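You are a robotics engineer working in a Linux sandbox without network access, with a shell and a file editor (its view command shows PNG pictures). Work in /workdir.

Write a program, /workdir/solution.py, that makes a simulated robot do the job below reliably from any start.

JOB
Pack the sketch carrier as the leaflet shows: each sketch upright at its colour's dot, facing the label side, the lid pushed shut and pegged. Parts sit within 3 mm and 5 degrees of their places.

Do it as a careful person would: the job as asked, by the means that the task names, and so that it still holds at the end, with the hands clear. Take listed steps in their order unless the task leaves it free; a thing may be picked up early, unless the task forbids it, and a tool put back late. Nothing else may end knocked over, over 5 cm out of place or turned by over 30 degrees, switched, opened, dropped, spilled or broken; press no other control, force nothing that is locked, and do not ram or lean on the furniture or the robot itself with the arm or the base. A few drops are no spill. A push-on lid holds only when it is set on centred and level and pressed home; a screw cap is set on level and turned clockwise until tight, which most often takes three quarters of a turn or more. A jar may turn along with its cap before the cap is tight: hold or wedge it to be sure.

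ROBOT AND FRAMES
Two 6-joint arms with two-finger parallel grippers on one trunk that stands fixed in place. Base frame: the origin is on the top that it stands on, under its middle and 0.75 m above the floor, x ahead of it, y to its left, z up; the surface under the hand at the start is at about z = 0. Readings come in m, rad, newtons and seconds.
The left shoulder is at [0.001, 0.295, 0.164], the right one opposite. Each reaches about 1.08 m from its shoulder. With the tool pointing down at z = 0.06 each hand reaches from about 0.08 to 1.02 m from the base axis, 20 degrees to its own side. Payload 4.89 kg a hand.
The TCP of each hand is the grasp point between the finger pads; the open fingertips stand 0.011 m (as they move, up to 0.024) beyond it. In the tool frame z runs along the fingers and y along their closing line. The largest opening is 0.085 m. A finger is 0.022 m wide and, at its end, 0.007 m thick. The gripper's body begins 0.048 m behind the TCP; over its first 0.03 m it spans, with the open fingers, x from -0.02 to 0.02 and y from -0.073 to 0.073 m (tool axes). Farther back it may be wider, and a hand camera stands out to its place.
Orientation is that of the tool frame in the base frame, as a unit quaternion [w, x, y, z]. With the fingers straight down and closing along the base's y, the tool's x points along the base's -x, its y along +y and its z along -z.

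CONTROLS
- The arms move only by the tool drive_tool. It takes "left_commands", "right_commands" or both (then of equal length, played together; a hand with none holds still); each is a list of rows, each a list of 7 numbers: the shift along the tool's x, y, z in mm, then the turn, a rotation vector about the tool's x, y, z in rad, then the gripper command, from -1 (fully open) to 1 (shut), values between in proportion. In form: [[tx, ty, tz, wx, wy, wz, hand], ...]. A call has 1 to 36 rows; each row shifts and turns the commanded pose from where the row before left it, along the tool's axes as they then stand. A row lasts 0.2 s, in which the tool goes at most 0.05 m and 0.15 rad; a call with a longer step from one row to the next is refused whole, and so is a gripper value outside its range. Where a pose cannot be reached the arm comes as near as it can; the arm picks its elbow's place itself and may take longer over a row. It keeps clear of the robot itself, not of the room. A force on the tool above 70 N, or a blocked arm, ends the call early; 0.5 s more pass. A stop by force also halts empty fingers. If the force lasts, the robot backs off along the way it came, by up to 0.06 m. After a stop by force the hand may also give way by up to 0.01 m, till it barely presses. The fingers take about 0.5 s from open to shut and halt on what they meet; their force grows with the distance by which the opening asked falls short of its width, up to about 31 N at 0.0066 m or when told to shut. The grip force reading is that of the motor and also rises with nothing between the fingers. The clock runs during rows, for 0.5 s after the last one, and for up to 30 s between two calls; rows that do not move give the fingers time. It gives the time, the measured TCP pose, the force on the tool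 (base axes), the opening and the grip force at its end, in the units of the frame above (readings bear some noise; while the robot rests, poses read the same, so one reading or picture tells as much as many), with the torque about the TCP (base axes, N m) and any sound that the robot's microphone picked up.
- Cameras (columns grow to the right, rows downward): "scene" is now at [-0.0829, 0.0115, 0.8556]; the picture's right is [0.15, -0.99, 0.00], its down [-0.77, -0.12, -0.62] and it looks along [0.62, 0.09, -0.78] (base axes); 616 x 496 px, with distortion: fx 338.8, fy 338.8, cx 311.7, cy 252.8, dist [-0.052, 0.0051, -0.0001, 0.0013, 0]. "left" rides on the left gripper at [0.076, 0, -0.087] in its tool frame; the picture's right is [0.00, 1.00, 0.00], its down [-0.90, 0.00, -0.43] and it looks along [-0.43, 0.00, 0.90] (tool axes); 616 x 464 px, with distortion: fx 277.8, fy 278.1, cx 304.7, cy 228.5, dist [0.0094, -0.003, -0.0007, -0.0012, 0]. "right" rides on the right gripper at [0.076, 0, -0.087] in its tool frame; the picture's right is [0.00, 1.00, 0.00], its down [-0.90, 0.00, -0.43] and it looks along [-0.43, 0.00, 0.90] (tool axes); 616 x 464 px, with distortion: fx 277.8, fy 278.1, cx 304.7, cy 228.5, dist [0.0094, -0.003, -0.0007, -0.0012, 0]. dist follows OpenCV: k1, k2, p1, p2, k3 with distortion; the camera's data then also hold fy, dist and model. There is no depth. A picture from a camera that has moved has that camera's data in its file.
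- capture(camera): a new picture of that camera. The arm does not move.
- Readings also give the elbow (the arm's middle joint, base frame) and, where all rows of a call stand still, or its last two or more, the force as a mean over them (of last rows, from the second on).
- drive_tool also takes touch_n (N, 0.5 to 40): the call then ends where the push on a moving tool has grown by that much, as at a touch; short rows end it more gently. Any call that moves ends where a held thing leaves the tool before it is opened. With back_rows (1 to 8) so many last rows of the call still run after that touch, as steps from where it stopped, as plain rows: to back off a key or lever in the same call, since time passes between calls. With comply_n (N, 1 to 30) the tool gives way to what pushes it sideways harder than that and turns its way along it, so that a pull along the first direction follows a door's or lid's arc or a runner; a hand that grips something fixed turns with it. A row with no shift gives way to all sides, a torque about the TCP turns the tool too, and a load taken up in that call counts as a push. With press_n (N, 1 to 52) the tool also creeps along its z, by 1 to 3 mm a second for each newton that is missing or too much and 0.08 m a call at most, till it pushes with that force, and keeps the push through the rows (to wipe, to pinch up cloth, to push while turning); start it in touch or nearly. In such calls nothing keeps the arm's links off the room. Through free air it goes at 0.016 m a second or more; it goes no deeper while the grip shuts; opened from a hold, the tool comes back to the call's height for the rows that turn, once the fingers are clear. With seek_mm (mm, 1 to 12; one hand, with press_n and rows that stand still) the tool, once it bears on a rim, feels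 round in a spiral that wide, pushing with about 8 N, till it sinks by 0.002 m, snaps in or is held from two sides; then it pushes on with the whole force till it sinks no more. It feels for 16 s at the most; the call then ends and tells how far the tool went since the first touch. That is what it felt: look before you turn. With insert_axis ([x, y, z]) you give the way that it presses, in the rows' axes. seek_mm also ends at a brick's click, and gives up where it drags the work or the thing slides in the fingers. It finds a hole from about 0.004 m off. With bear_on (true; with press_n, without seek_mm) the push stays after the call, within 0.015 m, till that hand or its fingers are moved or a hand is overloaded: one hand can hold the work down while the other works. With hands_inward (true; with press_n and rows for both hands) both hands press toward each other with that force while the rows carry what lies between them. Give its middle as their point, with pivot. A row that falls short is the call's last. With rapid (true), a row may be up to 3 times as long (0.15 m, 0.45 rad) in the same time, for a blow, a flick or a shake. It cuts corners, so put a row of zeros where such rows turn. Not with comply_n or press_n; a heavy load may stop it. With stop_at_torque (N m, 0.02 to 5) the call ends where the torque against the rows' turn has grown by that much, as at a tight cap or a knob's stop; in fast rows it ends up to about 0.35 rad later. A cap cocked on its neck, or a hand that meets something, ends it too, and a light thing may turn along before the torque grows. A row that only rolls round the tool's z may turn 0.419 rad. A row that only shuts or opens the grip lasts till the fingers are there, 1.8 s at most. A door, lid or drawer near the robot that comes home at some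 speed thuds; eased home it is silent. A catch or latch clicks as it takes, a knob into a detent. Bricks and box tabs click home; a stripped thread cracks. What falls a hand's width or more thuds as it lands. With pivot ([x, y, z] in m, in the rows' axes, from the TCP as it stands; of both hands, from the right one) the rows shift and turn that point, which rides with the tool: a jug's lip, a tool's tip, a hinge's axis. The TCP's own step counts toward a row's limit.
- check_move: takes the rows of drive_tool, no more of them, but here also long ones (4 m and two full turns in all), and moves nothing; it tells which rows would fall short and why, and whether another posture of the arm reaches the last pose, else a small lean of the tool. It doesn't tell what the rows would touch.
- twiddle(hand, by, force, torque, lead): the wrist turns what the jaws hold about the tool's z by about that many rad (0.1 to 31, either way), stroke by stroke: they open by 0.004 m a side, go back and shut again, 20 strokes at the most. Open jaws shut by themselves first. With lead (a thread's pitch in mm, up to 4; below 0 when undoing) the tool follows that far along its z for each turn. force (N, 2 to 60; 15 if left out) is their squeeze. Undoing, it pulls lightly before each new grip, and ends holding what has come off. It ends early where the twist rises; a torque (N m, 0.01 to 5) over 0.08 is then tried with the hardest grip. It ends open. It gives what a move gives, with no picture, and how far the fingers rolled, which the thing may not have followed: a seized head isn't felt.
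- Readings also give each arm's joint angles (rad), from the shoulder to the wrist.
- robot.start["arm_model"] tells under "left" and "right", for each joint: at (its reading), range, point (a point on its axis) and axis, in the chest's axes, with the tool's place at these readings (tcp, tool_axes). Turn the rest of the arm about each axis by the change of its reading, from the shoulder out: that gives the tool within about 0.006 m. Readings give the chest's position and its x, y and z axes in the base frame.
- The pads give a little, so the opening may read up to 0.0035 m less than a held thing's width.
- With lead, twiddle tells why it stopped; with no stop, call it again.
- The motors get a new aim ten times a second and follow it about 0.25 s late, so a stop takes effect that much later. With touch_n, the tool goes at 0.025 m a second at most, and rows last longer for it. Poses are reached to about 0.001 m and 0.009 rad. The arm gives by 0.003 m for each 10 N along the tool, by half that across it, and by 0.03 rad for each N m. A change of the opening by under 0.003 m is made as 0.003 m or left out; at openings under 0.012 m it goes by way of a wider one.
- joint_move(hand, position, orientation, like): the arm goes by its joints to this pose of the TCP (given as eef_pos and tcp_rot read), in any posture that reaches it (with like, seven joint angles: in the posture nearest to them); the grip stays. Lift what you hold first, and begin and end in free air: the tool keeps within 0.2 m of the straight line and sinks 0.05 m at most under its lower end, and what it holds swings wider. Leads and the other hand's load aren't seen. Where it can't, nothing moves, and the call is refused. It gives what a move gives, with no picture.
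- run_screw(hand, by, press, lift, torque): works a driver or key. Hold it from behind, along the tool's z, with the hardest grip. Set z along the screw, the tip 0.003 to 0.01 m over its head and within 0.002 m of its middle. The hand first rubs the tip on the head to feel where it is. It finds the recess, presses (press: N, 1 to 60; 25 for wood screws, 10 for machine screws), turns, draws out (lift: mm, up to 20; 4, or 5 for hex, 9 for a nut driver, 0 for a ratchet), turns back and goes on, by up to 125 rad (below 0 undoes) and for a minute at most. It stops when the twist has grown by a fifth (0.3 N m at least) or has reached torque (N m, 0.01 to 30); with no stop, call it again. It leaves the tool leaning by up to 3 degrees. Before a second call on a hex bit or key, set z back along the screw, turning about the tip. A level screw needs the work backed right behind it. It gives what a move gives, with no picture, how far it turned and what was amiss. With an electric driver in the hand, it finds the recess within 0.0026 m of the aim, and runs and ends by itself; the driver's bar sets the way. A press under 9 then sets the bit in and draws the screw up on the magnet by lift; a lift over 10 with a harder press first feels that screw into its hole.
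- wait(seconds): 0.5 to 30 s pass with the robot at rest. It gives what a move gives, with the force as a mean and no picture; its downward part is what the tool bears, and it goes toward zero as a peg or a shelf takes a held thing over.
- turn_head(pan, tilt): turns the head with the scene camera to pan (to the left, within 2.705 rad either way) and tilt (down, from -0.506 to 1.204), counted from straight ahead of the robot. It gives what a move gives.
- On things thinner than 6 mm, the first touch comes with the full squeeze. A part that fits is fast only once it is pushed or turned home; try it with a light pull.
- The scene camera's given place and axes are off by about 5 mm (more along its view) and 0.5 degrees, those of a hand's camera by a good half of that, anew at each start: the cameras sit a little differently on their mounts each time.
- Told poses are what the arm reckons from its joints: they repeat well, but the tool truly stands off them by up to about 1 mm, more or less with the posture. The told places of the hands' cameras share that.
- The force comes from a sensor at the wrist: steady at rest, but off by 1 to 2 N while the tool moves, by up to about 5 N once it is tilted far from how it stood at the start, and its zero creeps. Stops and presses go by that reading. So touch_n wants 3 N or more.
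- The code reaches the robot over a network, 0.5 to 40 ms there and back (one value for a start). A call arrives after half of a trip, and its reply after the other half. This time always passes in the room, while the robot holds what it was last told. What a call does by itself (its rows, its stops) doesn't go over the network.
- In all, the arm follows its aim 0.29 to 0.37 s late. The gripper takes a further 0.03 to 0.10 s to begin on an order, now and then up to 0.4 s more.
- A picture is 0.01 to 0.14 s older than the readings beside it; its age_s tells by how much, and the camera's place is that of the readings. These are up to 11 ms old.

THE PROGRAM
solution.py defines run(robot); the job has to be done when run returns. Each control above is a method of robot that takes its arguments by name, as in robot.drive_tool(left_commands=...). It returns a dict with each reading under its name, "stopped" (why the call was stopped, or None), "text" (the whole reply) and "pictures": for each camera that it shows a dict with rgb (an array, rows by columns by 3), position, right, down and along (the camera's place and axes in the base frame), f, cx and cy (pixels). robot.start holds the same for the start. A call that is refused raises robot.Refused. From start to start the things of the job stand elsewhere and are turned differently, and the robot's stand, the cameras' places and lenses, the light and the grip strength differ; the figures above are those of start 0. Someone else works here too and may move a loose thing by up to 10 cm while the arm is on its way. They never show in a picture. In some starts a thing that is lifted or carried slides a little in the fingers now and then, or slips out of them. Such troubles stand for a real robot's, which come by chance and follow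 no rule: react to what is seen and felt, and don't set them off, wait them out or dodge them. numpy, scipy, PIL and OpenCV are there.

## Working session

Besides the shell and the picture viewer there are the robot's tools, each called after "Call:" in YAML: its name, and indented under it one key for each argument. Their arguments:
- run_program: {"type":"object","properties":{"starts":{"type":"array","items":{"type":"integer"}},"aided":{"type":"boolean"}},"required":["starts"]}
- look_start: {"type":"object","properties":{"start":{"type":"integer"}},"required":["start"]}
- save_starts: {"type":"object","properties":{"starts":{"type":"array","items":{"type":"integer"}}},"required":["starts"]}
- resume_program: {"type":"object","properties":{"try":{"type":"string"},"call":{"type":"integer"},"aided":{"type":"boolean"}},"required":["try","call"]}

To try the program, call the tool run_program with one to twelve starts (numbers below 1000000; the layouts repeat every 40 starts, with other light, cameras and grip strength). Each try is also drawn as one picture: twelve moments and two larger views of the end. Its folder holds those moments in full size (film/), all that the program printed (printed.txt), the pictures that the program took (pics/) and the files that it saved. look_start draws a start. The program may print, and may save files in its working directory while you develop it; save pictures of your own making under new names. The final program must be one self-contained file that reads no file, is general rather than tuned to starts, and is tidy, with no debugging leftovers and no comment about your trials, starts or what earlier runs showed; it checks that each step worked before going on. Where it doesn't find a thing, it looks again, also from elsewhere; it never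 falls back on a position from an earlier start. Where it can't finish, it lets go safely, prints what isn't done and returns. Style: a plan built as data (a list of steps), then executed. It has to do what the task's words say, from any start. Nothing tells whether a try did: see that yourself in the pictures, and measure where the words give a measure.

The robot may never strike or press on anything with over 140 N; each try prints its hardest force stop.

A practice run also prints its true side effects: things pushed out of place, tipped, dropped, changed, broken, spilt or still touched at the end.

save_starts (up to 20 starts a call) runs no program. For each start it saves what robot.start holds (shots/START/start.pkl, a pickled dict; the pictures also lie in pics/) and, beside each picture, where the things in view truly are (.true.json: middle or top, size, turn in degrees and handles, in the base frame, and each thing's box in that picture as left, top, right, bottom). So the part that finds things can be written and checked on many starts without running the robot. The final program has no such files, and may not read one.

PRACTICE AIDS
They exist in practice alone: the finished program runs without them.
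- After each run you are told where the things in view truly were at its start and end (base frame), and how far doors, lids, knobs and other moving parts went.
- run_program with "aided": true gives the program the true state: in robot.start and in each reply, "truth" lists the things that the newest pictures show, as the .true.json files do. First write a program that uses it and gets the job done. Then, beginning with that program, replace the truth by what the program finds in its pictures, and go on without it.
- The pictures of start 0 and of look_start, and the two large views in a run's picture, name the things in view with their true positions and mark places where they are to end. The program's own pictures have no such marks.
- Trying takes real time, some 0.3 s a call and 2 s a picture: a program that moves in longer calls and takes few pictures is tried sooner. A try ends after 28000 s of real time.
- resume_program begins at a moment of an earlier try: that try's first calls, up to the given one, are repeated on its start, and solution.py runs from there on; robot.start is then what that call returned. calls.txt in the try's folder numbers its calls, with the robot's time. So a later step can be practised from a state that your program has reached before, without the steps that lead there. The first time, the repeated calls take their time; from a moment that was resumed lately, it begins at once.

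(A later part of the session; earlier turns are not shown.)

Call:
run_program:
  starts: [0,3,5]
  aided: true

```text
start 0: the program ran to its end; ended at 496 s after 242 calls; force stops 0; side effects: none; picture: runs/012_start0/film.png
truly, at the start (base frame, m): pink sea sketch middle [0.561, -0.22, 0.056], turned 90.0 degrees; yellow sea sketch middle [0.451, 0.355, 0.056], turned 90.0 degrees; blue sea sketch middle [0.451, -0.22, 0.056], turned 90.0 degrees; green sea sketch middle [0.561, 0.355, 0.056], turned 90.0 degrees; orange sea sketch middle [0.671, -0.22, 0.056], turned 90.0 degrees; purple sea sketch middle [0.671, 0.355, 0.056], turned 90.0 degrees; sliding lid middle [0.638, 0.186, 0.023], turned 90.0 degrees; locking peg middle [0.62, -0.08, 0.027], turned 16.0 degrees; sketch carrier middle [0.515, 0.006, 0.065], turned 90.0 degrees; sketch carrier work board middle [0.55, 0.05, 0.015], turned 90.0 degrees; sketch carrier leaflet middle [0.232, -0.02, 0.133], turned 101.0 degrees
truly, at the end (base frame, m): pink sea sketch middle [0.579, -0.004, 0.062], turned 92.0 degrees; yellow sea sketch middle [0.559, -0.005, 0.062], turned 92.0 degrees; blue sea sketch middle [0.539, -0.005, 0.062], turned 92.0 degrees; green sea sketch middle [0.52, -0.005, 0.062], turned 92.0 degrees; orange sea sketch middle [0.5, -0.007, 0.062], turned 92.0 degrees; purple sea sketch middle [0.479, -0.007, 0.062], turned 92.0 degrees; sliding lid middle [0.53, 0.005, 0.122], turned 92.0 degrees; locking peg middle [0.621, -0.08, 0.027], turned 16.0 degrees
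slide the lid shut: it isn't shut
slide the lid shut: it doesn't show
slide the lid shut: it doesn't show
slide the lid shut: it doesn't show
Not done: slide the lid shut; peg the lid; take the hands away

start 3: the program ran to its end; ended at 246 s after 155 calls; force stops 0; side effects: none; picture: runs/012_start3/film.png
truly, at the start (base frame, m): pink sea sketch middle [0.561, -0.22, 0.056], turned 90.0 degrees; yellow sea sketch middle [0.451, 0.355, 0.056], turned 90.0 degrees; blue sea sketch middle [0.451, -0.22, 0.056], turned 90.0 degrees; green sea sketch middle [0.561, 0.355, 0.056], turned 90.0 degrees; orange sea sketch middle [0.671, -0.22, 0.056], turned 90.0 degrees; purple sea sketch middle [0.671, 0.355, 0.056], turned 90.0 degrees; sliding lid middle [0.638, 0.186, 0.023], turned 90.0 degrees; locking peg middle [0.653, -0.124, 0.027], turned 125.0 degrees; sketch carrier middle [0.515, 0.006, 0.065], turned 90.0 degrees; sketch carrier work board middle [0.55, 0.05, 0.015], turned 90.0 degrees; sketch carrier leaflet middle [0.245, -0.01, 0.133], turned 94.0 degrees
truly, at the end (base frame, m): pink sea sketch middle [0.572, -0.001, 0.062], turned 92.0 degrees; yellow sea sketch middle [0.552, 0.0, 0.062], turned 92.0 degrees; blue sea sketch middle [0.533, -0.001, 0.062], turned 92.0 degrees; green sea sketch middle [0.561, 0.355, 0.056], turned 90.0 degrees; orange sea sketch middle [0.671, -0.22, 0.056], turned 90.0 degrees; purple sea sketch middle [0.671, 0.355, 0.056], turned 90.0 degrees; sliding lid middle [0.638, 0.186, 0.023], turned 90.0 degrees
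pack the blue sketch: the left hand cannot reach there
pack the blue sketch: the left hand cannot reach there
pack the blue sketch: the left hand cannot reach there
pack the green sketch: it has fallen over
pack the green sketch: it has fallen over
pack the green sketch: it has fallen over
pack the green sketch: it has fallen over
Not done: pack the green sketch; pack the orange sketch; pack the purple sketch; slide the lid shut; peg the lid; take the hands away

start 5: the program ran to its end; ended at 635 s after 371 calls; force stops 0; side effects: none; picture: runs/012_start5/film.png
truly, at the start (base frame, m): pink sea sketch middle [0.561, -0.22, 0.056], turned 90.0 degrees; yellow sea sketch middle [0.451, 0.355, 0.056], turned 90.0 degrees; blue sea sketch middle [0.451, -0.22, 0.056], turned 90.0 degrees; green sea sketch middle [0.561, 0.355, 0.056], turned 90.0 degrees; orange sea sketch middle [0.671, -0.22, 0.056], turned 90.0 degrees; purple sea sketch middle [0.671, 0.355, 0.056], turned 90.0 degrees; sliding lid middle [0.638, 0.186, 0.023], turned 90.0 degrees; locking peg middle [0.627, -0.118, 0.027], turned 137.0 degrees; sketch carrier middle [0.515, 0.006, 0.065], turned 90.0 degrees; sketch carrier work board middle [0.55, 0.05, 0.015], turned 90.0 degrees; sketch carrier leaflet middle [0.225, -0.001, 0.133], turned 96.0 degrees
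truly, at the end (base frame, m): pink sea sketch middle [0.581, -0.005, 0.062], turned 93.0 degrees; yellow sea sketch middle [0.561, -0.005, 0.062], turned 93.0 degrees; blue sea sketch middle [0.541, -0.006, 0.062], turned 92.0 degrees; green sea sketch middle [0.522, -0.006, 0.062], turned 93.0 degrees; orange sea sketch middle [0.501, -0.008, 0.062], turned 93.0 degrees; purple sea sketch middle [0.481, -0.009, 0.062], turned 93.0 degrees; sliding lid middle [0.531, 0.003, 0.122], turned 92.0 degrees
pack the blue sketch: it doesn't go into its slot
pack the blue sketch: it doesn't go into its slot
slide the lid shut: the fingers missed it
slide the lid shut: it isn't shut
slide the lid shut: it doesn't show
slide the lid shut: it doesn't show
Not done: slide the lid shut; peg the lid; take the hands away
```

```bash
cd /workdir; ls runs/012_start0 | head -8; cut -c1-250 runs/012_start0/log.txt | sed -n 1,110p
```

```text
calls.txt
film
film.png
log.txt
p001.pkl
p002.pkl
p003.pkl
p004.pkl
===== find the carrier
   3.8 r overviews/use/park [ 360. -340.  380.] e[-0.1  0.4 -0.2] r[-0.   0.2 -0. ] F[ 0.8  0.5 -1. ] gap85.3  
   5.7 l carry_out/find_carrier/overviews [520.  50. 420.] e[-0.5  0.2  0.4] r[-0.1  0.   0.1] F[0.1 0.1 0.8] gap85.3  
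   PIC 1 left find_carrier/overviews/look TRUTH pink [ 561. -220.   56.] y90.0 t2; yellow [451. 355.  56.] y90.0 t2; blue [ 451. -220.   56.] y90.0 t2; green [561. 355.  56.] y90.0 t2; orange [ 671. -220.   56.] y90.0 t2; purple [671. 355.  56.] y90.
      fit_carrier 6 [516.4   5.2   0. ] y0.1 t0.0,0.0
===== calibrate the left camera
  10.5 l carry_out/calibrate/watch_carrier [516.4  45.2 300. ] e[ 0.1 -0.2  0. ] r[ 0.1 -0.1 -0. ] F[0.3 0.9 1.6] gap85.3  
   PIC 2 left calibrate/watch_carrier/look TRUTH 
      fit_carrier 6 [514.7   5.7  -0. ] y0.2 t0.0,0.0
  11.9 l carry_out/calibrate [514.6  45.7 300. ] e[ 0.1 -0.4 -0.1] r[ 0.1 -0.1  0. ] F[ 0.1 -0.1  1. ] gap85.3  
   PIC 3 left carry_out/calibrate/look TRUTH 
  13.7 l carry_out/calibrate [514.6  45.7 200. ] e[-0.6  0.2  0.7] r[ 0.2 -0.1 -0.1] F[0.3 1.  0.4] gap85.3  
   PIC 4 left carry_out/calibrate/look TRUTH 
  16.3 l carry_out/calibrate [514.6  45.7 200. ] e[ 0.4 -0.6  0.3] r[-0.  -0.1  0.1] F[0.2 0.1 1. ] gap85.3  
   PIC 5 left carry_out/calibrate/look TRUTH 
  18.3 l carry_out/calibrate [514.6  45.7 200. ] e[ 0.5  0.1 -0.2] r[-0.2 -0.1  0. ] F[-0.3  0.2 -0.4] gap85.3  
   PIC 6 left carry_out/calibrate/look TRUTH 
  22.1 l carry_out/calibrate [514.6  45.7 200. ] e[-0.   0.  -0.8] r[ 0.1 -0.1 -0.2] F[0.5 0.8 0.4] gap85.3  
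   PIC 7 left carry_out/calibrate/look TRUTH 
      fit_mount [ 0.2 -0.4 -1.1  1.7  1.9 -0.4  0.1] [515.6   6.9   0. ] y0.2 t0.0,0.0 0.07
===== calibrate the right camera
  26.6 l calibrate/use/park [360. 340. 380.] e[ 0.6  0.3 -1.1] r[ 0.   0.  -0.2] F[ 0.3 -1.   1. ] gap85.3  
  30.3 r carry_out/calibrate/watch_carrier [515.5  46.9 300. ] e[ 0.1 -0.3  0.2] r[ 0.   0.  -0.2] F[ 0.1  0.5 -0.7] gap85.3  
   PIC 8 right calibrate/watch_carrier/look TRUTH 
      fit_carrier 6 [515.8   8.5   0. ] y-0.1 t-0.0,0.0
  31.7 r carry_out/calibrate [515.8  48.5 300. ] e[-0.4  0.2  0.1] r[0.  0.  0.1] F[ 0.2  0.7 -0.6] gap85.3  
   PIC 9 right carry_out/calibrate/look TRUTH 
  33.5 r carry_out/calibrate [515.8  48.5 200. ] e[-0.4 -0.2  0.4] r[ 0.  -0.1 -0. ] F[ 0.4  0.2 -0.7] gap85.3  
   PIC 10 right carry_out/calibrate/look TRUTH 
  36.1 r carry_out/calibrate [515.8  48.5 200. ] e[-0.3 -0.2  0.6] r[-0.   0.1  0.2] F[-0.8  0.4  0.1] gap85.3  
   PIC 11 right carry_out/calibrate/look TRUTH 
  38.2 r carry_out/calibrate [515.8  48.5 200. ] e[-0.6 -0.3  0.2] r[ 0.1 -0.1  0.1] F[-0.3  1.  -0.7] gap85.3  
   PIC 12 right carry_out/calibrate/look TRUTH 
  42.0 r carry_out/calibrate [515.8  48.5 200. ] e[ 0.1 -0.2  0.1] r[0.  0.1 0.1] F[ 0.3  0.9 -0.3] gap85.3  
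   PIC 13 right carry_out/calibrate/look TRUTH 
      fit_mount [ 0.5  1.5 -0.5  0.1 -3.3  1.5  1.3] [515.4   6.8   0. ] y-0.2 t-0.0,0.0 0.23
===== pack the pink sketch
   PIC 14 scene locate_sketch/sketch_spots/pictures TRUTH 
      spot_sketch pink [ 564.4 -213.3   56. ] y177.5 t0.0,0.0
  46.5 r take_sketch/locate_sketch/sketch_seen_from [ 489.4 -213.3  190. ] e[0.2 0.3 0.1] r[0.1 0.1 0.1] F[ 0.1  0.4 -0.8] gap39.5  
   PIC 15 right locate_sketch/sketch_seen_from/look TRUTH 
      find_sketch [ 562.3 -220.    56. ] y179.9 t1.6,-0.0
      face_detail 0.01
  48.9 r carry_out/pack_sketch/take_sketch [ 563.3 -220.   166. ] e[0.2 0.1 0.9] r[0.1 0.2 0.2] F[ 0.1  0.4 -0.1] gap39.5  
  49.8 r pack_sketch/take_sketch/take [ 563.3 -220.   131. ] e[ 0.2  0.3 -0.6] r[0.1 0.2 0.2] F[ 0.5  0.1 -0.4] gap39.5  
  51.5 r pack_sketch/take_sketch/take [ 563.3 -220.   106. ] e[0.2 0.5 0. ] r[0.1 0.1 0.2] F[-0.4  0.2  0.1] gap39.5  
  53.5 r pack_sketch/take_sketch/take [ 563.3 -220.   106. ] e[-0.6  0.3  0. ] r[ 0.2  0.4 -0. ] F[-3.3  0.3  0.9] gap3.1  
  55.4 r pack_sketch/take_sketch/take [ 563.3 -220.   240. ] e[0.  0.5 0.1] r[ 0.2 -0.1 -0.2] F[ 0.1  0.2 -0.9] gap2.9  
  57.9 r pack_sketch/insert_sketch/watch_carrier [565.4  -9.9 240. ] e[ 0.2 -0.  -0.8] r[-0.2  0.  -0.2] F[ 0.   0.1 -1. ] gap2.9  
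   PIC 16 right insert_sketch/watch_carrier/look TRUTH pink [565. -11. 189.] y90.0 t0
      fit_carrier 6 [515.6   6.8   0. ] y-0.2 t-0.0,0.0
      held_sketch [565.6 -10.6 189.8] y-0.3 t0.0,-0.2 d[-0.  -0.6  0.6] [ True  True  True]
  59.1 r pack_sketch/insert_sketch/lower_into_slot [565.6   3.7 226.4] e[-0.2 -0.4 -0.1] r[-0.2  0.  -0.1] F[-0.5  0.3 -0.4] gap2.9  
  61.1 r pack_sketch/insert_sketch/lower_into_slot [565.6   3.7 209.9] e[-0.  -0.3 -0. ] r[-0.2  0.  -0.1] F[ 0.   0.4 -0.4] gap2.9  
  62.4 r pack_sketch/insert_sketch/lower_into_slot [565.6   0.7 209.9] e[-0.6 -0.1  0.2] r[-0.2  0.  -0.1] F[-0.2  0.3  0. ] gap2.9  
  65.1 r pack_sketch/insert_sketch/lower_into_slot [565.6   0.7 190.4] e[-0.2 -0.1  0.7] r[-0.2  0.  -0.1] F[ 0.4  0.3 -1.1] gap2.9  
  68.8 r pack_sketch/insert_sketch/lower_into_slot [565.6   0.7 119.4] e[-0.  -0.1  1.3] r[-0.2  0.  -0.1] F[ 0.4  0.1 -0.7] gap2.9  
  70.7 r pack_sketch/insert_sketch/lower_into_slot [565.6   0.7 107.4] e[-0.1 -0.1  4.8] r[-0.2  0.  -0.1] F[-0.1  0.2  0.3] gap2.9 TOUCH 
  72.7 r pack_sketch/insert_sketch/release [565.5   0.6 112.2] e[ 0.1 -0.1  0. ] r[ 0.1 -0.1  0. ] F[ 0.5  0.5 -1.1] gap8.1  
  74.5 r pack_sketch/insert_sketch/release [565.5   0.6 152.2] e[ 0.2  0.1 -0.4] r[0. 0. 0.] F[-0.6  0.7 -1.1] gap8.1  
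  76.1 r carry_out/pack_sketch [565.6   0.6 172. ] e[ 0. -0.  0.] r[0. 0. 0.] F[ 0.1  0.3 -0.6] gap40.0  
  77.4 r pack_sketch/sketch_is_packed/watch_carrier [565.6   6.6 210. ] e[-0.3 -0.4 -0.1] r[-0.1 -0.2  0.3] F[ 0.   0.3 -0.2] gap40.0  
   PIC 17 right sketch_is_packed/watch_carrier/look TRUTH pink [569.  -1.  62.] y90.0 t0; carrier [518.   5.  65.] y90.0 t0
      fit_carrier 6 [518.7   6.4   0. ] y0.2 t0.0,0.0
      edge_shows True
===== pack the yellow sketch
   PIC 18 scene locate_sketch/sketch_spots/pictures TRUTH 
      spot_sketch yellow [463.3 366.1  56. ] y177.6 t0.0,0.0
  81.1 r locate_sketch/use/park [ 360. -340.  380.] e[ 0.8  0.  -1.6] r[ 0.  -0.2  0.2] F[-0.3  1.  -0.8] gap40.0  
  84.0 l take_sketch/locate_sketch/sketch_seen_from [388.3 366.1 190. ] e[ 0.9  0.5 -0.6] r[ 0.  0. -0.] F[-0.6  0.6  1.3] gap40.3  
   PIC 19 left locate_sketch/sketch_seen_from/look TRUTH 
      find_sketch [459.  353.2  39. ] y179.8 t0.9,1.0
      face_detail 0.016
  86.7 l carry_out/pack_sketch/take_sketch [459.5 355.1 149. ] e[ 0.2 -0.3  0.5] r[0.1 0.1 0.2] F[0.4 0.5 1.3] gap40.3  
  87.6 l pack_sketch/take_sketch/take [459.5 354.5 114. ] e[-0.4  0.4 -0.1] r[0.1 0.1 0.2] F[-0.3  0.6  0.5] gap40.3  
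  89.4 l pack_sketch/take_sketch/take [459.5 354.1  89. ] e[ 0.2 -0.3  0.4] r[0.1 0.1 0.2] F[-0.7  0.6  0.9] gap40.3  
  91.1 l pack_sketch/take_sketch/take [459.5 354.1  89. ] e[-3.5 -0.3 -0.2] r[ 0.1  1.5 -0.2] F[-11.2   0.9   4.1] gap3.1  
  93.2 l pack_sketch/take_sketch/take [459.5 354.1 240. ] e[-0.1 -0.5  0.5] r[ 0.1  0.1 -0.3] F[0.2 0.7 0.2] gap2.9  
  96.5 l pack_sketch/insert_sketch/watch_carrier [548.8 -10.  240. ] e[-0.4 -0.2  0.4] r[-0.1 -0.2 -0.2] F[0.6 1.2 0.1] gap2.9  
   PIC 20 left insert_sketch/watch_carrier/look TRUTH pink [570.  -1.  62.] y90.0 t0; yellow [548.  -8. 207.] y90.0 t1; blue [ 452. -220.   56.] y90.0 t2; green [562. 355.  56.] y90.0 t0; orange [ 672. -220.   56.] y90.0 t2; purple [672. 355.  56.] y
      fit_carrier 6 [519.5   6.    0. ] y0.3 t0.0,0.0
      held_sketch [548.5  -8.1 208.6] y0.0 t0.2,0.9 d[-0.1  2.2 18.2] [ True  True  True]
  98.0 l pack_sketch/insert_sketch/lower_into_slot [549.5   1.1 208.8] e[-0.4  0.3  0.2] r[ 0.1 -0.2  0.2] F[ 0.1 -0.1  0.2] gap2.9  
  99.9 l pack_sketch/insert_sketch/lower_into_slot [549.5   1.1 192.3] e[-0.   0.  -0.5] r[ 0.2 -0.2  0.2] F[1.1 0.6 1.5] gap2.9  
 101.2 l pack_sketch/insert_sketch/lower_into_slot [549.5  -1.9 192.3] e[-0.  -0.7 -0.6] r[ 0.2 -0.2  0.2] F[-0.4  1.1  0. ] gap2.9  
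 104.0 l pack_sketch/insert_sketch/lower_into_slot [549.5  -1.9 172.8] e[-0.  -0.5  0.7] r[ 0.2 -0.2  0.2] F[0.  0.7 0.6] gap2.9  
 107.7 l pack_sketch/insert_sketch/lower_into_slot [549.5  -1.9 101.8] e[ 0.2 -0.5  1.2] r[ 0.1 -0.2  0.2] F[0.1 1.2 1.5] gap2.9  
 109.5 l pack_sketch/insert_sketch/lower_into_slot [549.5  -1.9  89.8] e[ 0.1 -0.6  5.2] r[ 0.1 -0.2  0.2] F[-0.3  1.1  1.4] gap2.9 TOUCH 
 110.8 l pack_sketch/insert_sketch/release [549.6  -2.5  95. ] e[0.4 0.1 0.2] r[-0.1  0.6  0.2] F[1.3 1.2 1. ] gap6.8  
 112.3 l pack_sketch/insert_sketch/release [549.6  -2.5 135. ] e[-0.4  0.  -0.3] r[-0.1  0.6 -0. ] F[ 0.1  0.7 -0.5] gap6.5  
 114.0 l carry_out/pack_sketch [549.4  -2.5 154.8] e[-0.2  0.4  0.2] r[-0.1  0.4 -0. ] F[1.  1.2 0.4] gap40.3  
 115.5 l pack_sketch/sketch_is_packed/watch_carrier [549.5   6.2 210. ] e[ 0.5 -0.2 -0.4] r[-0.3 -0.  -0.1] F[0.2 0.3 0.8] gap40.3  
   PIC 21 left sketch_is_packed/watch_carrier/look TRUTH pink [570.  -1.  62.] y91.0 t0; yellow [551.  -2.  62.] y91.0 t0; carrier [521.   5.  65.] y91.0 t0
      fit_carrier 6 [520.9   5.4   0. ] y0.6 t0.0,0.0
      edge_shows True
===== pack the blue sketch
   PIC 22 scene locate_sketch/sketch_spots/pictures TRUTH 
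      spot_sketch blue [100.7 559.9  25. ] y155.3 t53.1,29.5 | [ 453.4 -212.7   56. ] y178.6 t0.0,0.0 | [-11.2 302.1  56. ] y-126.4 t0.0,0.0 | [1009.4  131.4   25. ] y-83.3 t42.8,-22.7
 119.3 l locate_sketch/use/park [360. 340. 380.] e[ 0.4  0.6 -0.1] r[-0.1 -0.1 -0.3] F[0.2 0.3 0. ] gap40.3  
 122.2 r take_sketch/locate_sketch/sketch_seen_from [ 378.4 -212.7  190. ] e[ 0.7 -0.3 -0.4] r[ 0.  -0.2  0.2] F[-0.3 -0.1 -0.8] gap40.0  
   PIC 23 right locate_sketch/sketch_seen_from/look TRUTH 
      find_sketch [ 452.5 -219.6   56. ] y179.6 t1.7,-0.0
      face_detail 0.011
 124.6 r carry_out/pack_sketch/take_sketch [ 453.5 -219.6  166. ] e[0.7 0.2 0.1] r[-0.1 -0.1  0.1] F[-0.1  0.5 -0.1] gap40.0  
 125.5 r pack_sketch/take_sketch/take [ 453.5 -219.6  131. ] e[-0.2  0.   0.3] r[-0.   0.   0.1] F[-0.5  0.3 -0.5] gap40.0  
 127.5 r pack_sketch/take_sketch/take [ 453.5 -219.6  106. ] e[ 0.1  0.  -0.7] r[-0.   0.   0.2] F[-1.  -0.4  0.6] gap40.0  
 129.2 r pack_sketch/take_sketch/take [ 453.5 -219.6  106. ] e[-0.6  0.1 -0.6] r[-0.1  0.4  0.2] F[-3.3  0.8  0.8] gap2.9  
 131.1 r pack_sketch/take_sketch/take [ 453.5 -219.6  240. ] e[-0.1 -0.1 -0.9] r[-0.   0.   0.2] F[ 0.3  0.4 -1.3] gap2.9  
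 133.6 r pack_sketch/insert_sketch/watch_carrier [531.1 -11.  240. ] e[-0.1 -0.1 -0.1] r[ 0.2 -0.1  0. ] F[-0.1  0.  -1. ] gap2.9  
   PIC 24 right insert_sketch/watch_carrier/look TRUTH blue [531. -11. 190.] y91.0 t0
```

```bash
cd /workdir; grep -n "=====" runs/012_start0/log.txt; sed -n '/===== slide/,$p' runs/012_start0/log.txt | cut -c1-250 | head -50
```

```text
1:===== find the carrier
6:===== calibrate the left camera
21:===== calibrate the right camera
37:===== pack the pink sketch
66:===== pack the yellow sketch
96:===== pack the blue sketch
126:===== pack the green sketch
156:===== pack the orange sketch
186:===== pack the purple sketch
216:===== slide the lid shut
===== slide the lid shut
      find_lid [638.6 204.3  35. ] y1.8 t0.0,0.0
 271.0 l carry_out/shut_lid/locate_lid [638.6 204.3 130. ] e[-0.3  0.1 -0.4] r[-0.2  0.2  0. ] F[0.7 0.5 0.8] gap40.3  
   PIC 38 left shut_lid/locate_lid/look TRUTH 
      find_lid [639.7 206.3  35. ] y0.4 t0.0,0.0
 272.3 l carry_out/shut_lid/take [639.7 206.3  65. ] e[ 0.2  0.1 -0.4] r[-0.1 -0.2  0.1] F[-0.4 -0.1  0.9] gap40.3  
 274.0 l carry_out/shut_lid/take [639.7 206.3  40. ] e[-0.   0.1 -0.7] r[-0.1 -0.2  0.1] F[-0.7  0.4  0.9] gap40.3  
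 275.7 l carry_out/shut_lid/take [639.7 206.3  40. ] e[ 0.1  0.  -0.5] r[-0.2 -0.2  0.1] F[0.4 0.1 0.6] gap17.9  
 278.1 l carry_out/shut_lid/take [639.7 206.3 240. ] e[-0.  -0.2 -0.4] r[-0.1 -0.2  0.1] F[-0.2  0.5 -1.1] gap17.9  
 280.0 l carry_out/shut_lid [521.4 193.  174.5] e[0.1 0.2 0.3] r[-0.2  0.1  0.1] F[ 0.4  1.1 -0.4] gap17.9  
 284.1 r carry_out/shut_lid/brace_carrier [ 531.3 -108.4   85. ] e[-0.3 -0.3  0.4] r[-0.1 -0.1  0.1] F[-1.7  0.3  0.3] gap85.3  
 286.3 r carry_out/shut_lid/brace_carrier [530.7 -88.4  85. ] e[ 0.1  0.4 -0.3] r[-0.1 -0.1  0.1] F[-1.4  0.6 -0.2] gap85.3  
 287.6 l carry_out/shut_lid/watch_carrier [521.4 193.  174.5] e[0.2 0.4 0.2] r[-0.2  0.1  0.1] F[0.3 1.1 0. ] gap17.9  
   PIC 39 left shut_lid/watch_carrier/look TRUTH lid [522. 174. 157.] y92.0 t0
      fit_carrier 6 [528.8   5.5   0. ] y2.2 t0.0,0.0
 288.8 l carry_out/shut_lid/enter_groove [522.7 164.4 153.5] e[ 0.   0.2 -0.1] r[-0.2  0.1 -0.3] F[ 1.   0.2 -1. ] gap17.9  
 292.1 l carry_out/shut_lid/enter_groove [522.7 164.4 133.5] e[ 0.1 -0.2  5.3] r[-0.2 -0.2 -0.3] F[ 0.4  0.9 -0.9] gap17.9 TOUCH 
 293.2 l carry_out/shut_lid/enter_groove [522.7 164.4 138.8] e[ 0.2 -0.5  0.4] r[-0.1  0.1  0.1] F[ 0.6 -0.1  2. ] gap17.9  
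 295.7 l carry_out/shut_lid/enter_groove [523.7 137.9 138.8] e[0.4 0.5 0.6] r[0.2 0.2 0.2] F[-0.6  2.2  0.6] gap17.9  
 300.6 l carry_out/shut_lid [527.6  36.  138.8] e[ 0.6  0.4 -0.2] r[0.2 0.1 0.2] F[-2.3  3.9  2.9] gap17.9  
 303.1 l carry_out/shut_lid [528.4  16.  138.8] e[ 0.5  6.9 -0.2] r[0.2 0.1 0.1] F[ 0.6  0.7 -0.3] gap17.9 TOUCH 
 304.6 l carry_out/shut_lid/release [528.9  22.9 138.6] e[ 0.3  0.2 -1.1] r[0. 0. 0.] F[0.8 1.6 0.1] gap40.3  
 305.9 l carry_out/shut_lid/release [528.9  22.9 168.6] e[ 0.3  0.1 -0.3] r[0. 0. 0.] F[ 0.7 -0.1  0.6] gap40.3  
 307.2 r carry_out/shut_lid/unbrace_carrier [ 533.5 -118.4   95. ] e[ 0.6 -1.  -0.4] r[ 0.1 -0.3  0.2] F[-2.1  1.3 -0.3] gap85.3  
 311.0 r shut_lid/unbrace_carrier/park [ 360. -340.  380.] e[-0.2  0.   0.8] r[-0.2 -0.2  0.2] F[ 0.1  0.7 -1. ] gap85.3  
 315.3 l shut_lid/lid_offset/watch_carrier [528.   25.5 220. ] e[ 0.2  0.1 -1. ] r[0.1 0.2 0.2] F[0.4 1.4 0.6] gap40.3  
   PIC 40 left lid_offset/watch_carrier/look TRUTH pink [579.  -4.  62.] y92.0 t0; yellow [559.  -5.  62.] y92.0 t0; blue [539.  -5.  62.] y92.0 t0; green [519.  -5.  62.] y92.0 t0; orange [500.  -6.  62.] y92.0 t0; purple [479.  -7.  62.] y92.0 t0; 
      fit_carrier 6 [529.7   1.7   0. ] y2.2 t0.0,0.0
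      find_lid_in_groove [ -0.4  29.1 134.5] y-0.1 t0.0,0.0
 318.8 l clear_hands/clear/park [360. 340. 380.] e[-0.5 -1.1  0.2] r[0.  0.  0.2] F[0.8 0.6 0.2] gap40.3  
      find_lid [638.6 204.3  35. ] y1.8 t0.0,0.0
 324.0 l carry_out/shut_lid/locate_lid [638.6 204.3 130. ] e[-0.8  0.7 -0.5] r[ 0.3  0.  -0.1] F[0.2 0.9 0.8] gap40.3  
   PIC 41 left shut_lid/locate_lid/look TRUTH 
      find_lid None
 327.9 l locate_lid/lid_spots/overviews [520.  50. 420.] e[1.  0.4 0.5] r[-0.1  0.3  0.1] F[0.5 0.7 0.1] gap40.3  
   PIC 42 left lid_spots/overviews/look TRUTH 
      find_lid None
 331.7 l overviews/use/park [360. 340. 380.] e[-0.3  0.   1.1] r[-0.2  0.2  0.2] F[0.4 1.2 0.6] gap40.3  
 335.8 r locate_lid/lid_spots/overviews [ 620. -120.  420.] e[-0.4  0.7 -0.5] r[-0.2  0.1  0.1] F[ 0.3  0.1 -0.7] gap85.3  
   PIC 43 right lid_spots/overviews/look TRUTH 
      find_lid [ 568.1 -218.9   35. ] y90.0 t0.0,0.0
 339.7 r locate_lid/use/park [ 360. -340.  380.] e[-0.3  0.1  0.1] r[ 0.1 -0.1  0.2] F[-0.2  1.4 -0.2] gap85.3  
 343.9 l locate_lid/lid_spots/overviews [620. 250. 420.] e[ 0.2  0.  -0.4] r[ 0.2 -0.2  0.1] F[0.3 0.9 0.2] gap40.3  
   PIC 44 left lid_spots/overviews/look TRUTH 
      find_lid [526.8 -22.   35. ] y2.4 t0.0,0.0
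 348.2 l carry_out/shut_lid/locate_lid [526.8 -22.  130. ] e[-0.5 -0.   5.8] r[ 0.  -0.1 -0.3] F[-2.5  1.9 13.7] gap40.8  
   PIC 45 left shut_lid/locate_lid/look TRUTH orange [500.  -7.  62.] y92.0 t0; lid [529.   4. 121.] y92.0 t0
      find_lid None
 353.1 l overviews/use/park [360. 340. 380.] e[-0.4  0.1 -2.4] r[ 0.2  0.  -0. ] F[ 1.2 -0.1  1.1] gap40.3  
 357.3 r locate_lid/lid_spots/overviews [ 460. -250.  420.] e[ 0.9 -0.1  0.5] r[-0.3 -0.1  0.1] F[-0.5  0.6 -0.7] gap85.3  
```

```bash
cd /workdir; grep "PIC 40 " runs/012_start0/log.txt | cut -c240-; grep -h "insert_sketch/release\|TOUCH" runs/012_start0/log.txt | cut -c1-150 | awk 'NR%3!=0' | head -14; echo; sed -n '/===== slide/,$p' runs/012_start5/log.txt | cut -c1-420 | head -48
```

```text
 y92.0 t0; lid [529.   4. 122.] y92.0 t0; carrier [529.   1.  65.] y92.0 t0
  70.7 r pack_sketch/insert_sketch/lower_into_slot [565.6   0.7 107.4] e[-0.1 -0.1  4.8] r[-0.2  0.  -0.1] F[-0.1  0.2  0.3] gap2.9 TOUCH 
  72.7 r pack_sketch/insert_sketch/release [565.5   0.6 112.2] e[ 0.1 -0.1  0. ] r[ 0.1 -0.1  0. ] F[ 0.5  0.5 -1.1] gap8.1  
 109.5 l pack_sketch/insert_sketch/lower_into_slot [549.5  -1.9  89.8] e[ 0.1 -0.6  5.2] r[ 0.1 -0.2  0.2] F[-0.3  1.1  1.4] gap2.9 TOUCH 
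 110.8 l pack_sketch/insert_sketch/release [549.6  -2.5  95. ] e[0.4 0.1 0.2] r[-0.1  0.6  0.2] F[1.3 1.2 1. ] gap6.8  
 146.3 r pack_sketch/insert_sketch/lower_into_slot [531.3  -0.7 106.9] e[ 0.1 -0.5  4.5] r[-0.  -0.2  0.2] F[-0.2  0.8  0.5] gap2.9 TOUCH 
 148.3 r pack_sketch/insert_sketch/release [531.4  -1.2 111.4] e[-0.3  0.1 -0.2] r[-0.1 -0.1 -0.5] F[-0.2  0.5 -0.7] gap7.5  
 184.1 l pack_sketch/insert_sketch/lower_into_slot [513.6  -0.2 107.6] e[0.3 0.  4.3] r[0.1 0.  0. ] F[0.6 1.2 1.4] gap2.9 TOUCH 
 186.1 l pack_sketch/insert_sketch/release [513.9  -0.2 111.9] e[-0.2 -0.1 -0.2] r[0. 0. 0.] F[0.6 1.2 0.6] gap7.5  
 221.8 r pack_sketch/insert_sketch/lower_into_slot [496.5  -1.8 107.1] e[ 0.1 -0.3  4.2] r[-0.   0.   0.1] F[-0.6  0.9  0.2] gap2.9 TOUCH 
 223.2 r pack_sketch/insert_sketch/release [496.6  -2.1 111.3] e[ 0.   0.  -0.1] r[0. 0. 0.] F[ 0.4  1.  -0.3] gap6.5  
 260.3 l pack_sketch/insert_sketch/lower_into_slot [478.4  -2.4 107.4] e[ 0.  -0.2  4.1] r[ 0.1 -0.1 -0. ] F[1.4 0.5 1.3] gap2.9 TOUCH 
 261.6 l pack_sketch/insert_sketch/release [478.4  -2.6 111.5] e[ 0.   0.1 -0.1] r[0. 0. 0.] F[0.6 1.4 0.7] gap6.5  
 292.1 l carry_out/shut_lid/enter_groove [522.7 164.4 133.5] e[ 0.1 -0.2  5.3] r[-0.2 -0.2 -0.3] F[ 0.4  0.9 -0.9] gap17.9 TOUCH 
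 303.1 l carry_out/shut_lid [528.4  16.  138.8] e[ 0.5  6.9 -0.2] r[0.2 0.1 0.1] F[ 0.6  0.7 -0.3] gap17.9 TOUCH 

===== slide the lid shut
      find_lid [636.  207.4  35. ] y2.4 t0.0,0.0
 493.7 l carry_out/shut_lid/locate_lid [636.  207.4 130. ] e[-0.   0.6 -0.7] r[0.2 0.  0. ] F[-0.3  0.1  0.8] gap39.9  
   PIC 69 left shut_lid/locate_lid/look TRUTH 
      find_lid [641.2 208.   35. ] y1.2 t0.0,0.0
 494.9 l carry_out/shut_lid/take [641.2 208.   65. ] e[0.3 0.1 0.2] r[-0.2  0.1 -0.1] F[-0.4  0.   0.6] gap39.9  
 496.8 l carry_out/shut_lid/take [641.2 208.   40. ] e[ 0.6 -0.  -0.2] r[-0.1  0.1 -0.1] F[-0.5  0.3  0.8] gap39.9  
 498.7 l carry_out/shut_lid/take [641.2 208.   40. ] e[ 0.6 -0.  -0.3] r[-0.1  0.1 -0.1] F[-0.5  0.6  1.1] gap0.0  
 500.1 l carry_out/shut_lid/take [641.2 208.   40. ] e[ 0.6 -0.  -0.3] r[-0.1  0.1 -0.1] F[-0.6  0.7  0.8] gap39.9  
 501.4 l carry_out/shut_lid/take [641.2 208.   65. ] e[ 0.1 -0.  -0.2] r[-0.1  0.1 -0.1] F[-0.4  0.1 -0.3] gap39.9  
 506.5 l clear_hands/clear/park [360. 340. 380.] e[-0.9 -0.5 -0.9] r[-0.2  0.1 -0. ] F[0.3 0.2 0. ] gap39.9  
      find_lid [636.  207.4  35. ] y2.4 t0.0,0.0
 511.7 l carry_out/shut_lid/locate_lid [636.  207.4 130. ] e[0.4 0.4 0.2] r[-0.1 -0.1  0.2] F[0.2 0.5 0.7] gap39.9  
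   PIC 70 left shut_lid/locate_lid/look TRUTH lid [629. 242.  23.] y90.0 t0
      find_lid [627.9 262.2  35. ] y0.6 t0.0,0.0
 514.6 l carry_out/shut_lid/locate_lid [627.9 262.2 130. ] e[0.3 0.4 0.3] r[ 0.3  0.  -0.2] F[-0.4  0.   1. ] gap39.9  
   PIC 71 left shut_lid/locate_lid/look TRUTH 
      find_lid [627.7 261.7  35. ] y-0.1 t0.0,0.0
 515.8 l carry_out/shut_lid/take [627.7 261.7  65. ] e[-0.  -0.1 -0.2] r[ 0.3 -0.   0.1] F[-0.1  0.4  0.7] gap39.9  
 517.5 l carry_out/shut_lid/take [627.7 261.7  40. ] e[ 1.1 -0.2  0.2] r[-0.2 -0.1  0.1] F[-0.5  0.2  0.6] gap39.9  
 519.4 l carry_out/shut_lid/take [627.7 261.7  40. ] e[ 1.2 -0.3  0.2] r[-0.2 -0.1  0.1] F[-0.9  0.2  1.5] gap18.1  
 521.7 l carry_out/shut_lid/take [627.7 261.7 240. ] e[-0.3  0.8  0.2] r[-0.2  0.   0.1] F[-0.3  0.4 -1.5] gap18.1  
 523.6 l carry_out/shut_lid [524.2 192.7 174.5] e[ 0.3 -0.6 -0.4] r[ 0.1 -0.2 -0.1] F[ 0.5  0.3 -0.2] gap18.1  
 527.6 r carry_out/shut_lid/brace_carrier [ 536.7 -108.5   85. ] e[-0.2  0.5 -0.2] r[-0.2  0.1  0.6] F[-0.1  0.1 -0.4] gap85.3  
 529.7 r carry_out/shut_lid/brace_carrier [535.9 -88.5  85. ] e[-0.3 -0.2 -0.3] r[-0.3  0.   0.5] F[ 0.  -0.2 -1.2] gap85.3  
 531.0 l carry_out/shut_lid/watch_carrier [524.2 192.7 174.5] e[ 0.2 -0.5 -0.4] r[ 0.1 -0.2 -0.1] F[ 0.1  0.5 -0.4] gap18.1  
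   PIC 72 left shut_lid/watch_carrier/look TRUTH lid [525. 173. 157.] y92.0 t0
      fit_carrier 4 [531.8   5.5  -0. ] y2.7 t0.0,0.0
 532.1 l carry_out/shut_lid/enter_groove [524.2 164.4 153.5] e[ 0.6  0.6 -0.2] r[-0.2 -0.1  0.2] F[ 0.   0.9 -0.8] gap18.1  
 535.3 l carry_out/shut_lid/enter_groove [524.2 164.4 133.5] e[0.6 0.2 5.4] r[-0.3 -0.1  0.2] F[-0.2  0.4 -0.2] gap18.1 TOUCH 
 536.4 l carry_out/shut_lid/enter_groove [524.2 164.4 138.9] e[-0.2  0.2  0.4] r[ 0.  -0.1 -0.3] F[ 0.6  0.5 -0.6] gap18.1  
 538.9 l carry_out/shut_lid/enter_groove [525.5 137.9 138.9] e[-0.7  0.3  0.3] r[ 0.1 -0.2 -0.2] F[ 0.3  0.9 -0.3] gap18.1  
 543.8 l carry_out/shut_lid [530.3  36.  138.9] e[-0.9 -0.3  0.3] r[ 0.1 -0.2 -0.2] F[2.4 1.2 0.4] gap18.1  
 546.3 l carry_out/shut_lid [531.3  16.  138.9] e[-1.2  6.4  0.2] r[ 0.2 -0.2 -0.2] F[ 0.8 -0.1 -0.1] gap18.1 TOUCH 
 547.8 l carry_out/shut_lid/release [530.1  22.4 139.1] e[-0.1  1.2 -1. ] r[0. 0. 0.] F[ 0.1  0.4 -0.3] gap39.9  
 549.1 l carry_out/shut_lid/release [530.1  22.4 169.1] e[-0.3  0.6 -0.8] r[-0.1 -0.  -0.1] F[ 0.2  0.9 -0.5] gap39.9  
 550.4 r carry_out/shut_lid/unbrace_carrier [ 537.6 -118.3   95. ] e[ 0.3 -1.8 -0.4] r[-0.2  0.   0.4] F[ 0.   0.5 -1.9] gap85.3  
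 554.0 r shut_lid/unbrace_carrier/park [ 360. -340.  380.] e[0.3 0.2 1. ] r[-0.3 -0.2  0.1] F[-0.1  0.5  0. ] gap85.3  
 558.3 l shut_lid/lid_offset/watch_carrier [530.8  25.5 220. ] e[ 0.6  0.2 -1. ] r[ 0.1  0.2 -0.1] F[0.1 0.8 0.7] gap39.9  
   PIC 73 left lid_offset/watch_carrier/look TRUTH pink [581.  -5.  62.] y93.0 t0; yellow [561.  -5.  62.] y93.0 t0; blue [541.  -6.  62.] y92.0 t0; green [522.  -6.  62.] y93.0 t0; orange [501.  -8.  62.] y93.0 t0; purple [481.  -9.  62.] y93.0 t0; lid [531.   3. 122.] y92.0 t0; carrier [532.   0.  65.] y93.0 t0
      fit_carrier 6 [530.9   1.1   0. ] y2.3 t0.0,0.0
      find_lid_in_groove [ -1.1  29.4 134.5] y0.1 t0.0,0.0
 561.8 l clear_hands/clear/park [360. 340. 380.] e[-0.1 -0.9  0.4] r[0.  0.  0.2] F[-0.5  0.  -0.2] gap39.9  
      find_lid [636.  207.4  35. ] y2.4 t0.0,0.0
 567.0 l carry_out/shut_lid/locate_lid [636.  207.4 130. ] e[-0.5  0.  -0.4] r[-0.1  0.3 -0.3] F[-0.1  0.6  0.3] gap39.9  
   PIC 74 left shut_lid/locate_lid/look TRUTH 
      find_lid None
 570.9 l locate_lid/lid_spots/overviews [520.  50. 420.] e[ 0.8 -0.2 -0. ] r[0.1 0.1 0.3] F[-0.1  1.3 -0.1] gap39.9  
```

```bash
cd /workdir; sed -n '/===== pack the blue/,$p' runs/012_start3/log.txt | cut -c1-220 | head -40; echo; echo START5;  sed -n '/===== pack the blue/,$p' runs/012_start5/log.txt | cut -c1-220 | head -36; grep -h -A1 "find_sketch" runs/012_start*/log.txt | grep find_sk
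```

```text
===== pack the blue sketch
   PIC 25 scene locate_sketch/sketch_spots/pictures TRUTH 
      spot_sketch blue [ 98.2 560.3  25. ] y156.6 t58.7,24.1 | [1009.   138.8   25. ] y169.8 t-14.8,63.2
 127.7 l take_sketch/locate_sketch/sketch_seen_from [934.  138.8 190. ] e[-386.1 -134.1   20.2] r[0.2 0.  0.5] F[ 0.  -0.2 -0.9] gap40.3  
 131.3 l clear_hands/clear/park [360. 340. 380.] e[ 0.6 -1.   0.6] r[ 0.  -0.2 -0. ] F[-0.6 -0.3 -0.4] gap40.3  
 135.1 l pack_sketch/sketch_is_packed/watch_carrier [529.8   4.3 210. ] e[-0.5  0.2 -0.3] r[-0.1  0.1 -0.2] F[-0.3  0.1 -0.1] gap40.3  
   PIC 26 left sketch_is_packed/watch_carrier/look TRUTH 
      fit_carrier 6 [519.7   4.1   0. ] y1.2 t0.0,0.0
      edge_shows False
   PIC 27 scene locate_sketch/sketch_spots/pictures TRUTH 
      spot_sketch blue [ 92.1 567.2  25. ] y159.4 t54.4,25.9 | [973.2 144.6  25. ] y110.7 t78.3,0.9
 135.1 l take_sketch/locate_sketch/sketch_seen_from [898.2 144.6 190. ] e[-368.9 -140.1   19.7] r[-0.1  0.1  1. ] F[-0.3  0.1 -0.1] gap40.3  
 138.7 l clear_hands/clear/park [360. 340. 380.] e[-0.5  0.   0.3] r[ 0.  -0.2 -0. ] F[ 0.3  0.2 -0.6] gap40.3  
 142.5 l pack_sketch/sketch_is_packed/watch_carrier [529.7   4.3 210. ] e[ 0.3 -0.4 -0.5] r[ 0.1  0.1 -0.2] F[-0.4  0.1  0.4] gap40.3  
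   PIC 28 left sketch_is_packed/watch_carrier/look TRUTH 
      fit_carrier 6 [519.9   4.1   0. ] y1.2 t0.0,0.0
      edge_shows False
   PIC 29 scene locate_sketch/sketch_spots/pictures TRUTH 
      spot_sketch blue [ 92.6 563.9  25. ] y161.1 t53.5,26.5 | [973.2 144.6  25. ] y121.0 t72.2,0.0
 142.5 l take_sketch/locate_sketch/sketch_seen_from [898.2 144.6 190. ] e[-368.2 -140.7   19.5] r[0.1 0.1 1. ] F[-0.4  0.1  0.4] gap40.3  
 146.1 l clear_hands/clear/park [360. 340. 380.] e[-0.2 -0.8  0.7] r[-0.2  0.3 -0.2] F[-0.2 -0.2 -0.2] gap40.3  
 149.9 l pack_sketch/sketch_is_packed/watch_carrier [529.9   4.3 210. ] e[ 0.5  1.1 -0.7] r[ 0.1 -0.2  0.3] F[0.  0.1 0.2] gap40.3  
   PIC 30 left sketch_is_packed/watch_carrier/look TRUTH 
      fit_carrier 6 [519.8   4.2   0. ] y1.2 t0.0,0.0
      edge_shows False
   PIC 31 scene locate_sketch/sketch_spots/pictures TRUTH 
      spot_sketch blue [ 92.5 564.7  25. ] y160.7 t52.3,27.6 | [931.3 166.3  56. ] y-130.9 t0.0,0.0
 153.5 l take_sketch/locate_sketch/sketch_seen_from [856.3 166.3 190. ] e[ 0.6  1.5 -0.3] r[ 0.  0. -0.] F[ 0.   0.2 -0.3] gap40.3  
   PIC 32 left locate_sketch/sketch_seen_from/look TRUTH 
      find_sketch None
 155.8 l take_sketch/locate_sketch/sketch_seen_from [801.3 166.3 190. ] e[-0.4  0.1  0.3] r[ 0.  0. -0.] F[-0.4 -0.1  0.1] gap40.3  
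   PIC 33 left locate_sketch/sketch_seen_from/look TRUTH 
      find_sketch None
 159.9 l sketch_spots/pictures/park [360. 340. 380.] e[ 0.6 -1.3  1.2] r[-0.2 -0.  -0. ] F[ 0.  -0.3 -0.1] gap40.3  
   PIC 34 scene locate_sketch/sketch_spots/pictures TRUTH 
      spot_sketch blue 
 164.0 l sketch_spots/pictures/overviews [520.  50. 420.] e[ 0.7 -0.7 -0.4] r[0.  0.2 0.2] F[ 0.   0.8 -0.3] gap40.3  
   PIC 35 left pictures/overviews/look TRUTH 
      spot_sketch blue 
 167.6 l overviews/use/park [360. 340. 380.] e[0.1 0.1 1.4] r[ 0.2  0.3 -0.2] F[-0.4  0.1  0.5] gap40.3  

START5
===== pack the blue sketch
   PIC 22 scene locate_sketch/sketch_spots/pictures TRUTH 
      spot_sketch blue [931.8 171.9  56. ] y-132.4 t0.0,0.0 | [-22.8 310.7  25. ] y-120.2 t-4.0,84.1
 117.5 l take_sketch/locate_sketch/sketch_seen_from [856.8 171.9 190. ] e[-0.1 -0.2 -0.3] r[0.2 0.  0.2] F[ 0.  -0.3  0.5] gap39.9  
   PIC 23 left locate_sketch/sketch_seen_from/look TRUTH 
      find_sketch None
 119.8 l take_sketch/locate_sketch/sketch_seen_from [801.8 171.9 190. ] e[-0.  -0.  -0.3] r[0.2 0.  0.2] F[0.  0.1 0.8] gap39.9  
   PIC 24 left locate_sketch/sketch_seen_from/look TRUTH 
      find_sketch None
 124.0 l sketch_spots/pictures/park [360. 340. 380.] e[-0.3  0.2 -0.6] r[-0.1 -0.1  0.2] F[ 0.6 -0.2  0.2] gap39.9  
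   PIC 25 scene locate_sketch/sketch_spots/pictures TRUTH 
      spot_sketch blue 
 128.2 l sketch_spots/pictures/overviews [520.  50. 420.] e[-0.9  0.7  0.1] r[-0.2  0.   0.1] F[-0.5  0.9  0.3] gap39.9  
   PIC 26 left pictures/overviews/look TRUTH 
      spot_sketch blue [ 449.1 -197.3   56. ] y180.0 t0.0,0.0
 131.9 l locate_sketch/use/park [360. 340. 380.] e[ 0.4  0.1 -0.3] r[-0.2 -0.  -0.2] F[0.3 0.4 0.6] gap39.9  
 135.0 r take_sketch/locate_sketch/sketch_seen_from [ 374.1 -197.3  190. ] e[-0.1 -0.1  0.6] r[-0.1  0.1  0.1] F[-0.2 -0.2  0.2] gap39.9  
   PIC 27 right locate_sketch/sketch_seen_from/look TRUTH 
      find_sketch [ 461.7 -224.1   36.7] y179.5 t0.3,0.7
      face_detail 0.011
 137.7 r carry_out/pack_sketch/take_sketch [ 461.8 -222.7  146.7] e[ 0.2 -0.8  0.1] r[ 0.1  0.1 -0. ] F[ 0.  -0.2  0.3] gap39.9  
 138.6 r pack_sketch/take_sketch/take [ 461.8 -223.2  111.7] e[ 0.6 -0.3  0.2] r[ 0.1 -0.  -0. ] F[-0.2 -0.3  0.6] gap39.9  
 140.5 r pack_sketch/take_sketch/take [ 461.8 -223.5   86.7] e[ 0.9 -0.  -0. ] r[ 0.1 -0.  -0. ] F[-0.1 -0.1  0.6] gap39.9  
 142.4 r pack_sketch/take_sketch/take [ 461.8 -223.5   86.7] e[-2.5  0.3 -0.5] r[0.1 1.3 0.5] F[-10.4  -0.6   2.7] gap3.2  
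 144.4 r pack_sketch/take_sketch/take [ 461.8 -223.5  240. ] e[ 0.2  0.3 -0. ] r[ 0.1 -0.  -0. ] F[-0.3 -0.6 -0.5] gap2.7  
 146.9 r pack_sketch/insert_sketch/watch_carrier [529.4 -10.3 240. ] e[-0.4 -0.3 -0.6] r[ 0.1 -0.1  0.1] F[-0.1 -0.6 -0.3] gap2.7  
   PIC 28 right insert_sketch/watch_carrier/look TRUTH pink [574.  -1.  62.] y91.0 t0; yellow [553.  -1.  62.] y91.0 t0; blue [529.  -7. 209.] y90.0 t1; green [561. 355.  56.] y91.0 t0; orange [ 677. -219.   56.] y91.0 t
      fit_carrier 6 [524.5   4.8   0. ] y0.9 t0.0,0.0
      held_sketch [529.   -1.4 205.8] y0.5 t0.1,1.0 d[-0.1  9.2 16.4] [ True  True  True]
 148.1 r pack_sketch/insert_sketch/lower_into_slot [534.7  -7.1 210.7] e[ 0.  -0.3 -0.2] r[0.1 0.  0.1] F[-0.5 -0.2  0.2] gap2.7  
 150.0 r pack_sketch/insert_sketch/lower_into_slot [534.7  -7.1 194.2] e[ 0.7 -0.2  0.9] r[ 0.2 -0.1  0.1] F[-0.2 -0.5  0.6] gap2.7  
 151.3 r pack_sketch/insert_sketch/lower_into_slot [534.7 -10.1 194.2] e[0.9 0.  0.6] r[ 0.2 -0.1  0.1] F[-0.1  0.3  0.6] gap2.7  
 152.5 r pack_sketch/insert_sketch/lower_into_slot [534.7 -10.1 174.7] e[ 0.9  0.2 20. ] r[ 0.  -0.1  0.1] F[-0.4  0.2  1.2] gap2.7 TOUCH 
 153.9 r carry_out/pack_sketch/insert_sketch [535.6  -9.9 240. ] e[-0.2 -0.4 -0.2] r[0.2 0.  0. ] F[-0.5 -0.4 -0.8] gap2.7  
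 155.2 r pack_sketch/insert_sketch/watch_carrier [534.9 -20.1 223.7] e[-0.4  0.   0.3] r[ 0.2 -0.1  0.1] F[-0.3  0.2  0.1] gap2.7  
   PIC 29 right insert_sketch/watch_carrier/look TRUTH blue [534. -17. 193.] y91.0 t0
      find_sketch [ 562.3 -220.    56. ] y179.9 t1.6,-0.0
      find_sketch [459.  353.2  39. ] y179.8 t0.9,1.0
      find_sketch [ 452.5 -219.6   56. ] y179.6 t1.7,-0.0
      find_sketch [562.9 356.2  56. ] y-179.9 t0.0,-0.0
      find_sketch [ 672.8 -220.1   56. ] y179.7 t1.6,-0.0
      find_sketch [672.7 355.6  56. ] y-179.9 t-0.1,0.0
      find_sketch [ 561.4 -219.6   56. ] y-179.7 t1.5,-0.0
      find_sketch [451.8 354.3  56. ] y-179.7 t1.5,-0.0
      find_sketch None
      find_sketch None
      find_sketch [ 451.3 -219.1   56. ] y-179.7 t1.6,-0.0
      find_sketch [584.8 332.2 -51.2] y7.7 t27.3,-24.5
      find_sketch [588.1 329.6 -58.8] y8.0 t28.4,-24.9
      find_sketch [566.5 366.   44.9] y2.2 t20.4,62.7
      find_sketch [588.3 330.3 -58. ] y8.7 t29.5,-25.2
      find_sketch [ 562.2 -220.1   56. ] y179.8 t1.5,-0.0
      find_sketch [450.8 355.1  56. ] y179.8 t1.5,-0.0
      find_sketch None
      find_sketch None
      find_sketch [ 461.7 -224.1   36.7] y179.5 t0.3,0.7
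      find_sketch [ 469.2 -228.8   24.3] y179.9 t-3.7,1.8
      find_sketch [ 467.6 -222.9   74.8] y179.7 t-0.0,0.0
      find_sketch [561.5 355.4  56. ] y-179.1 t-0.1,0.0
      find_sketch [ 682.6 -218.6   56. ] y-179.3 t-0.2,0.0
      find_sketch None
      find_sketch [671.6 357.5  56. ] y-179.2 t-0.1,-0.0
```

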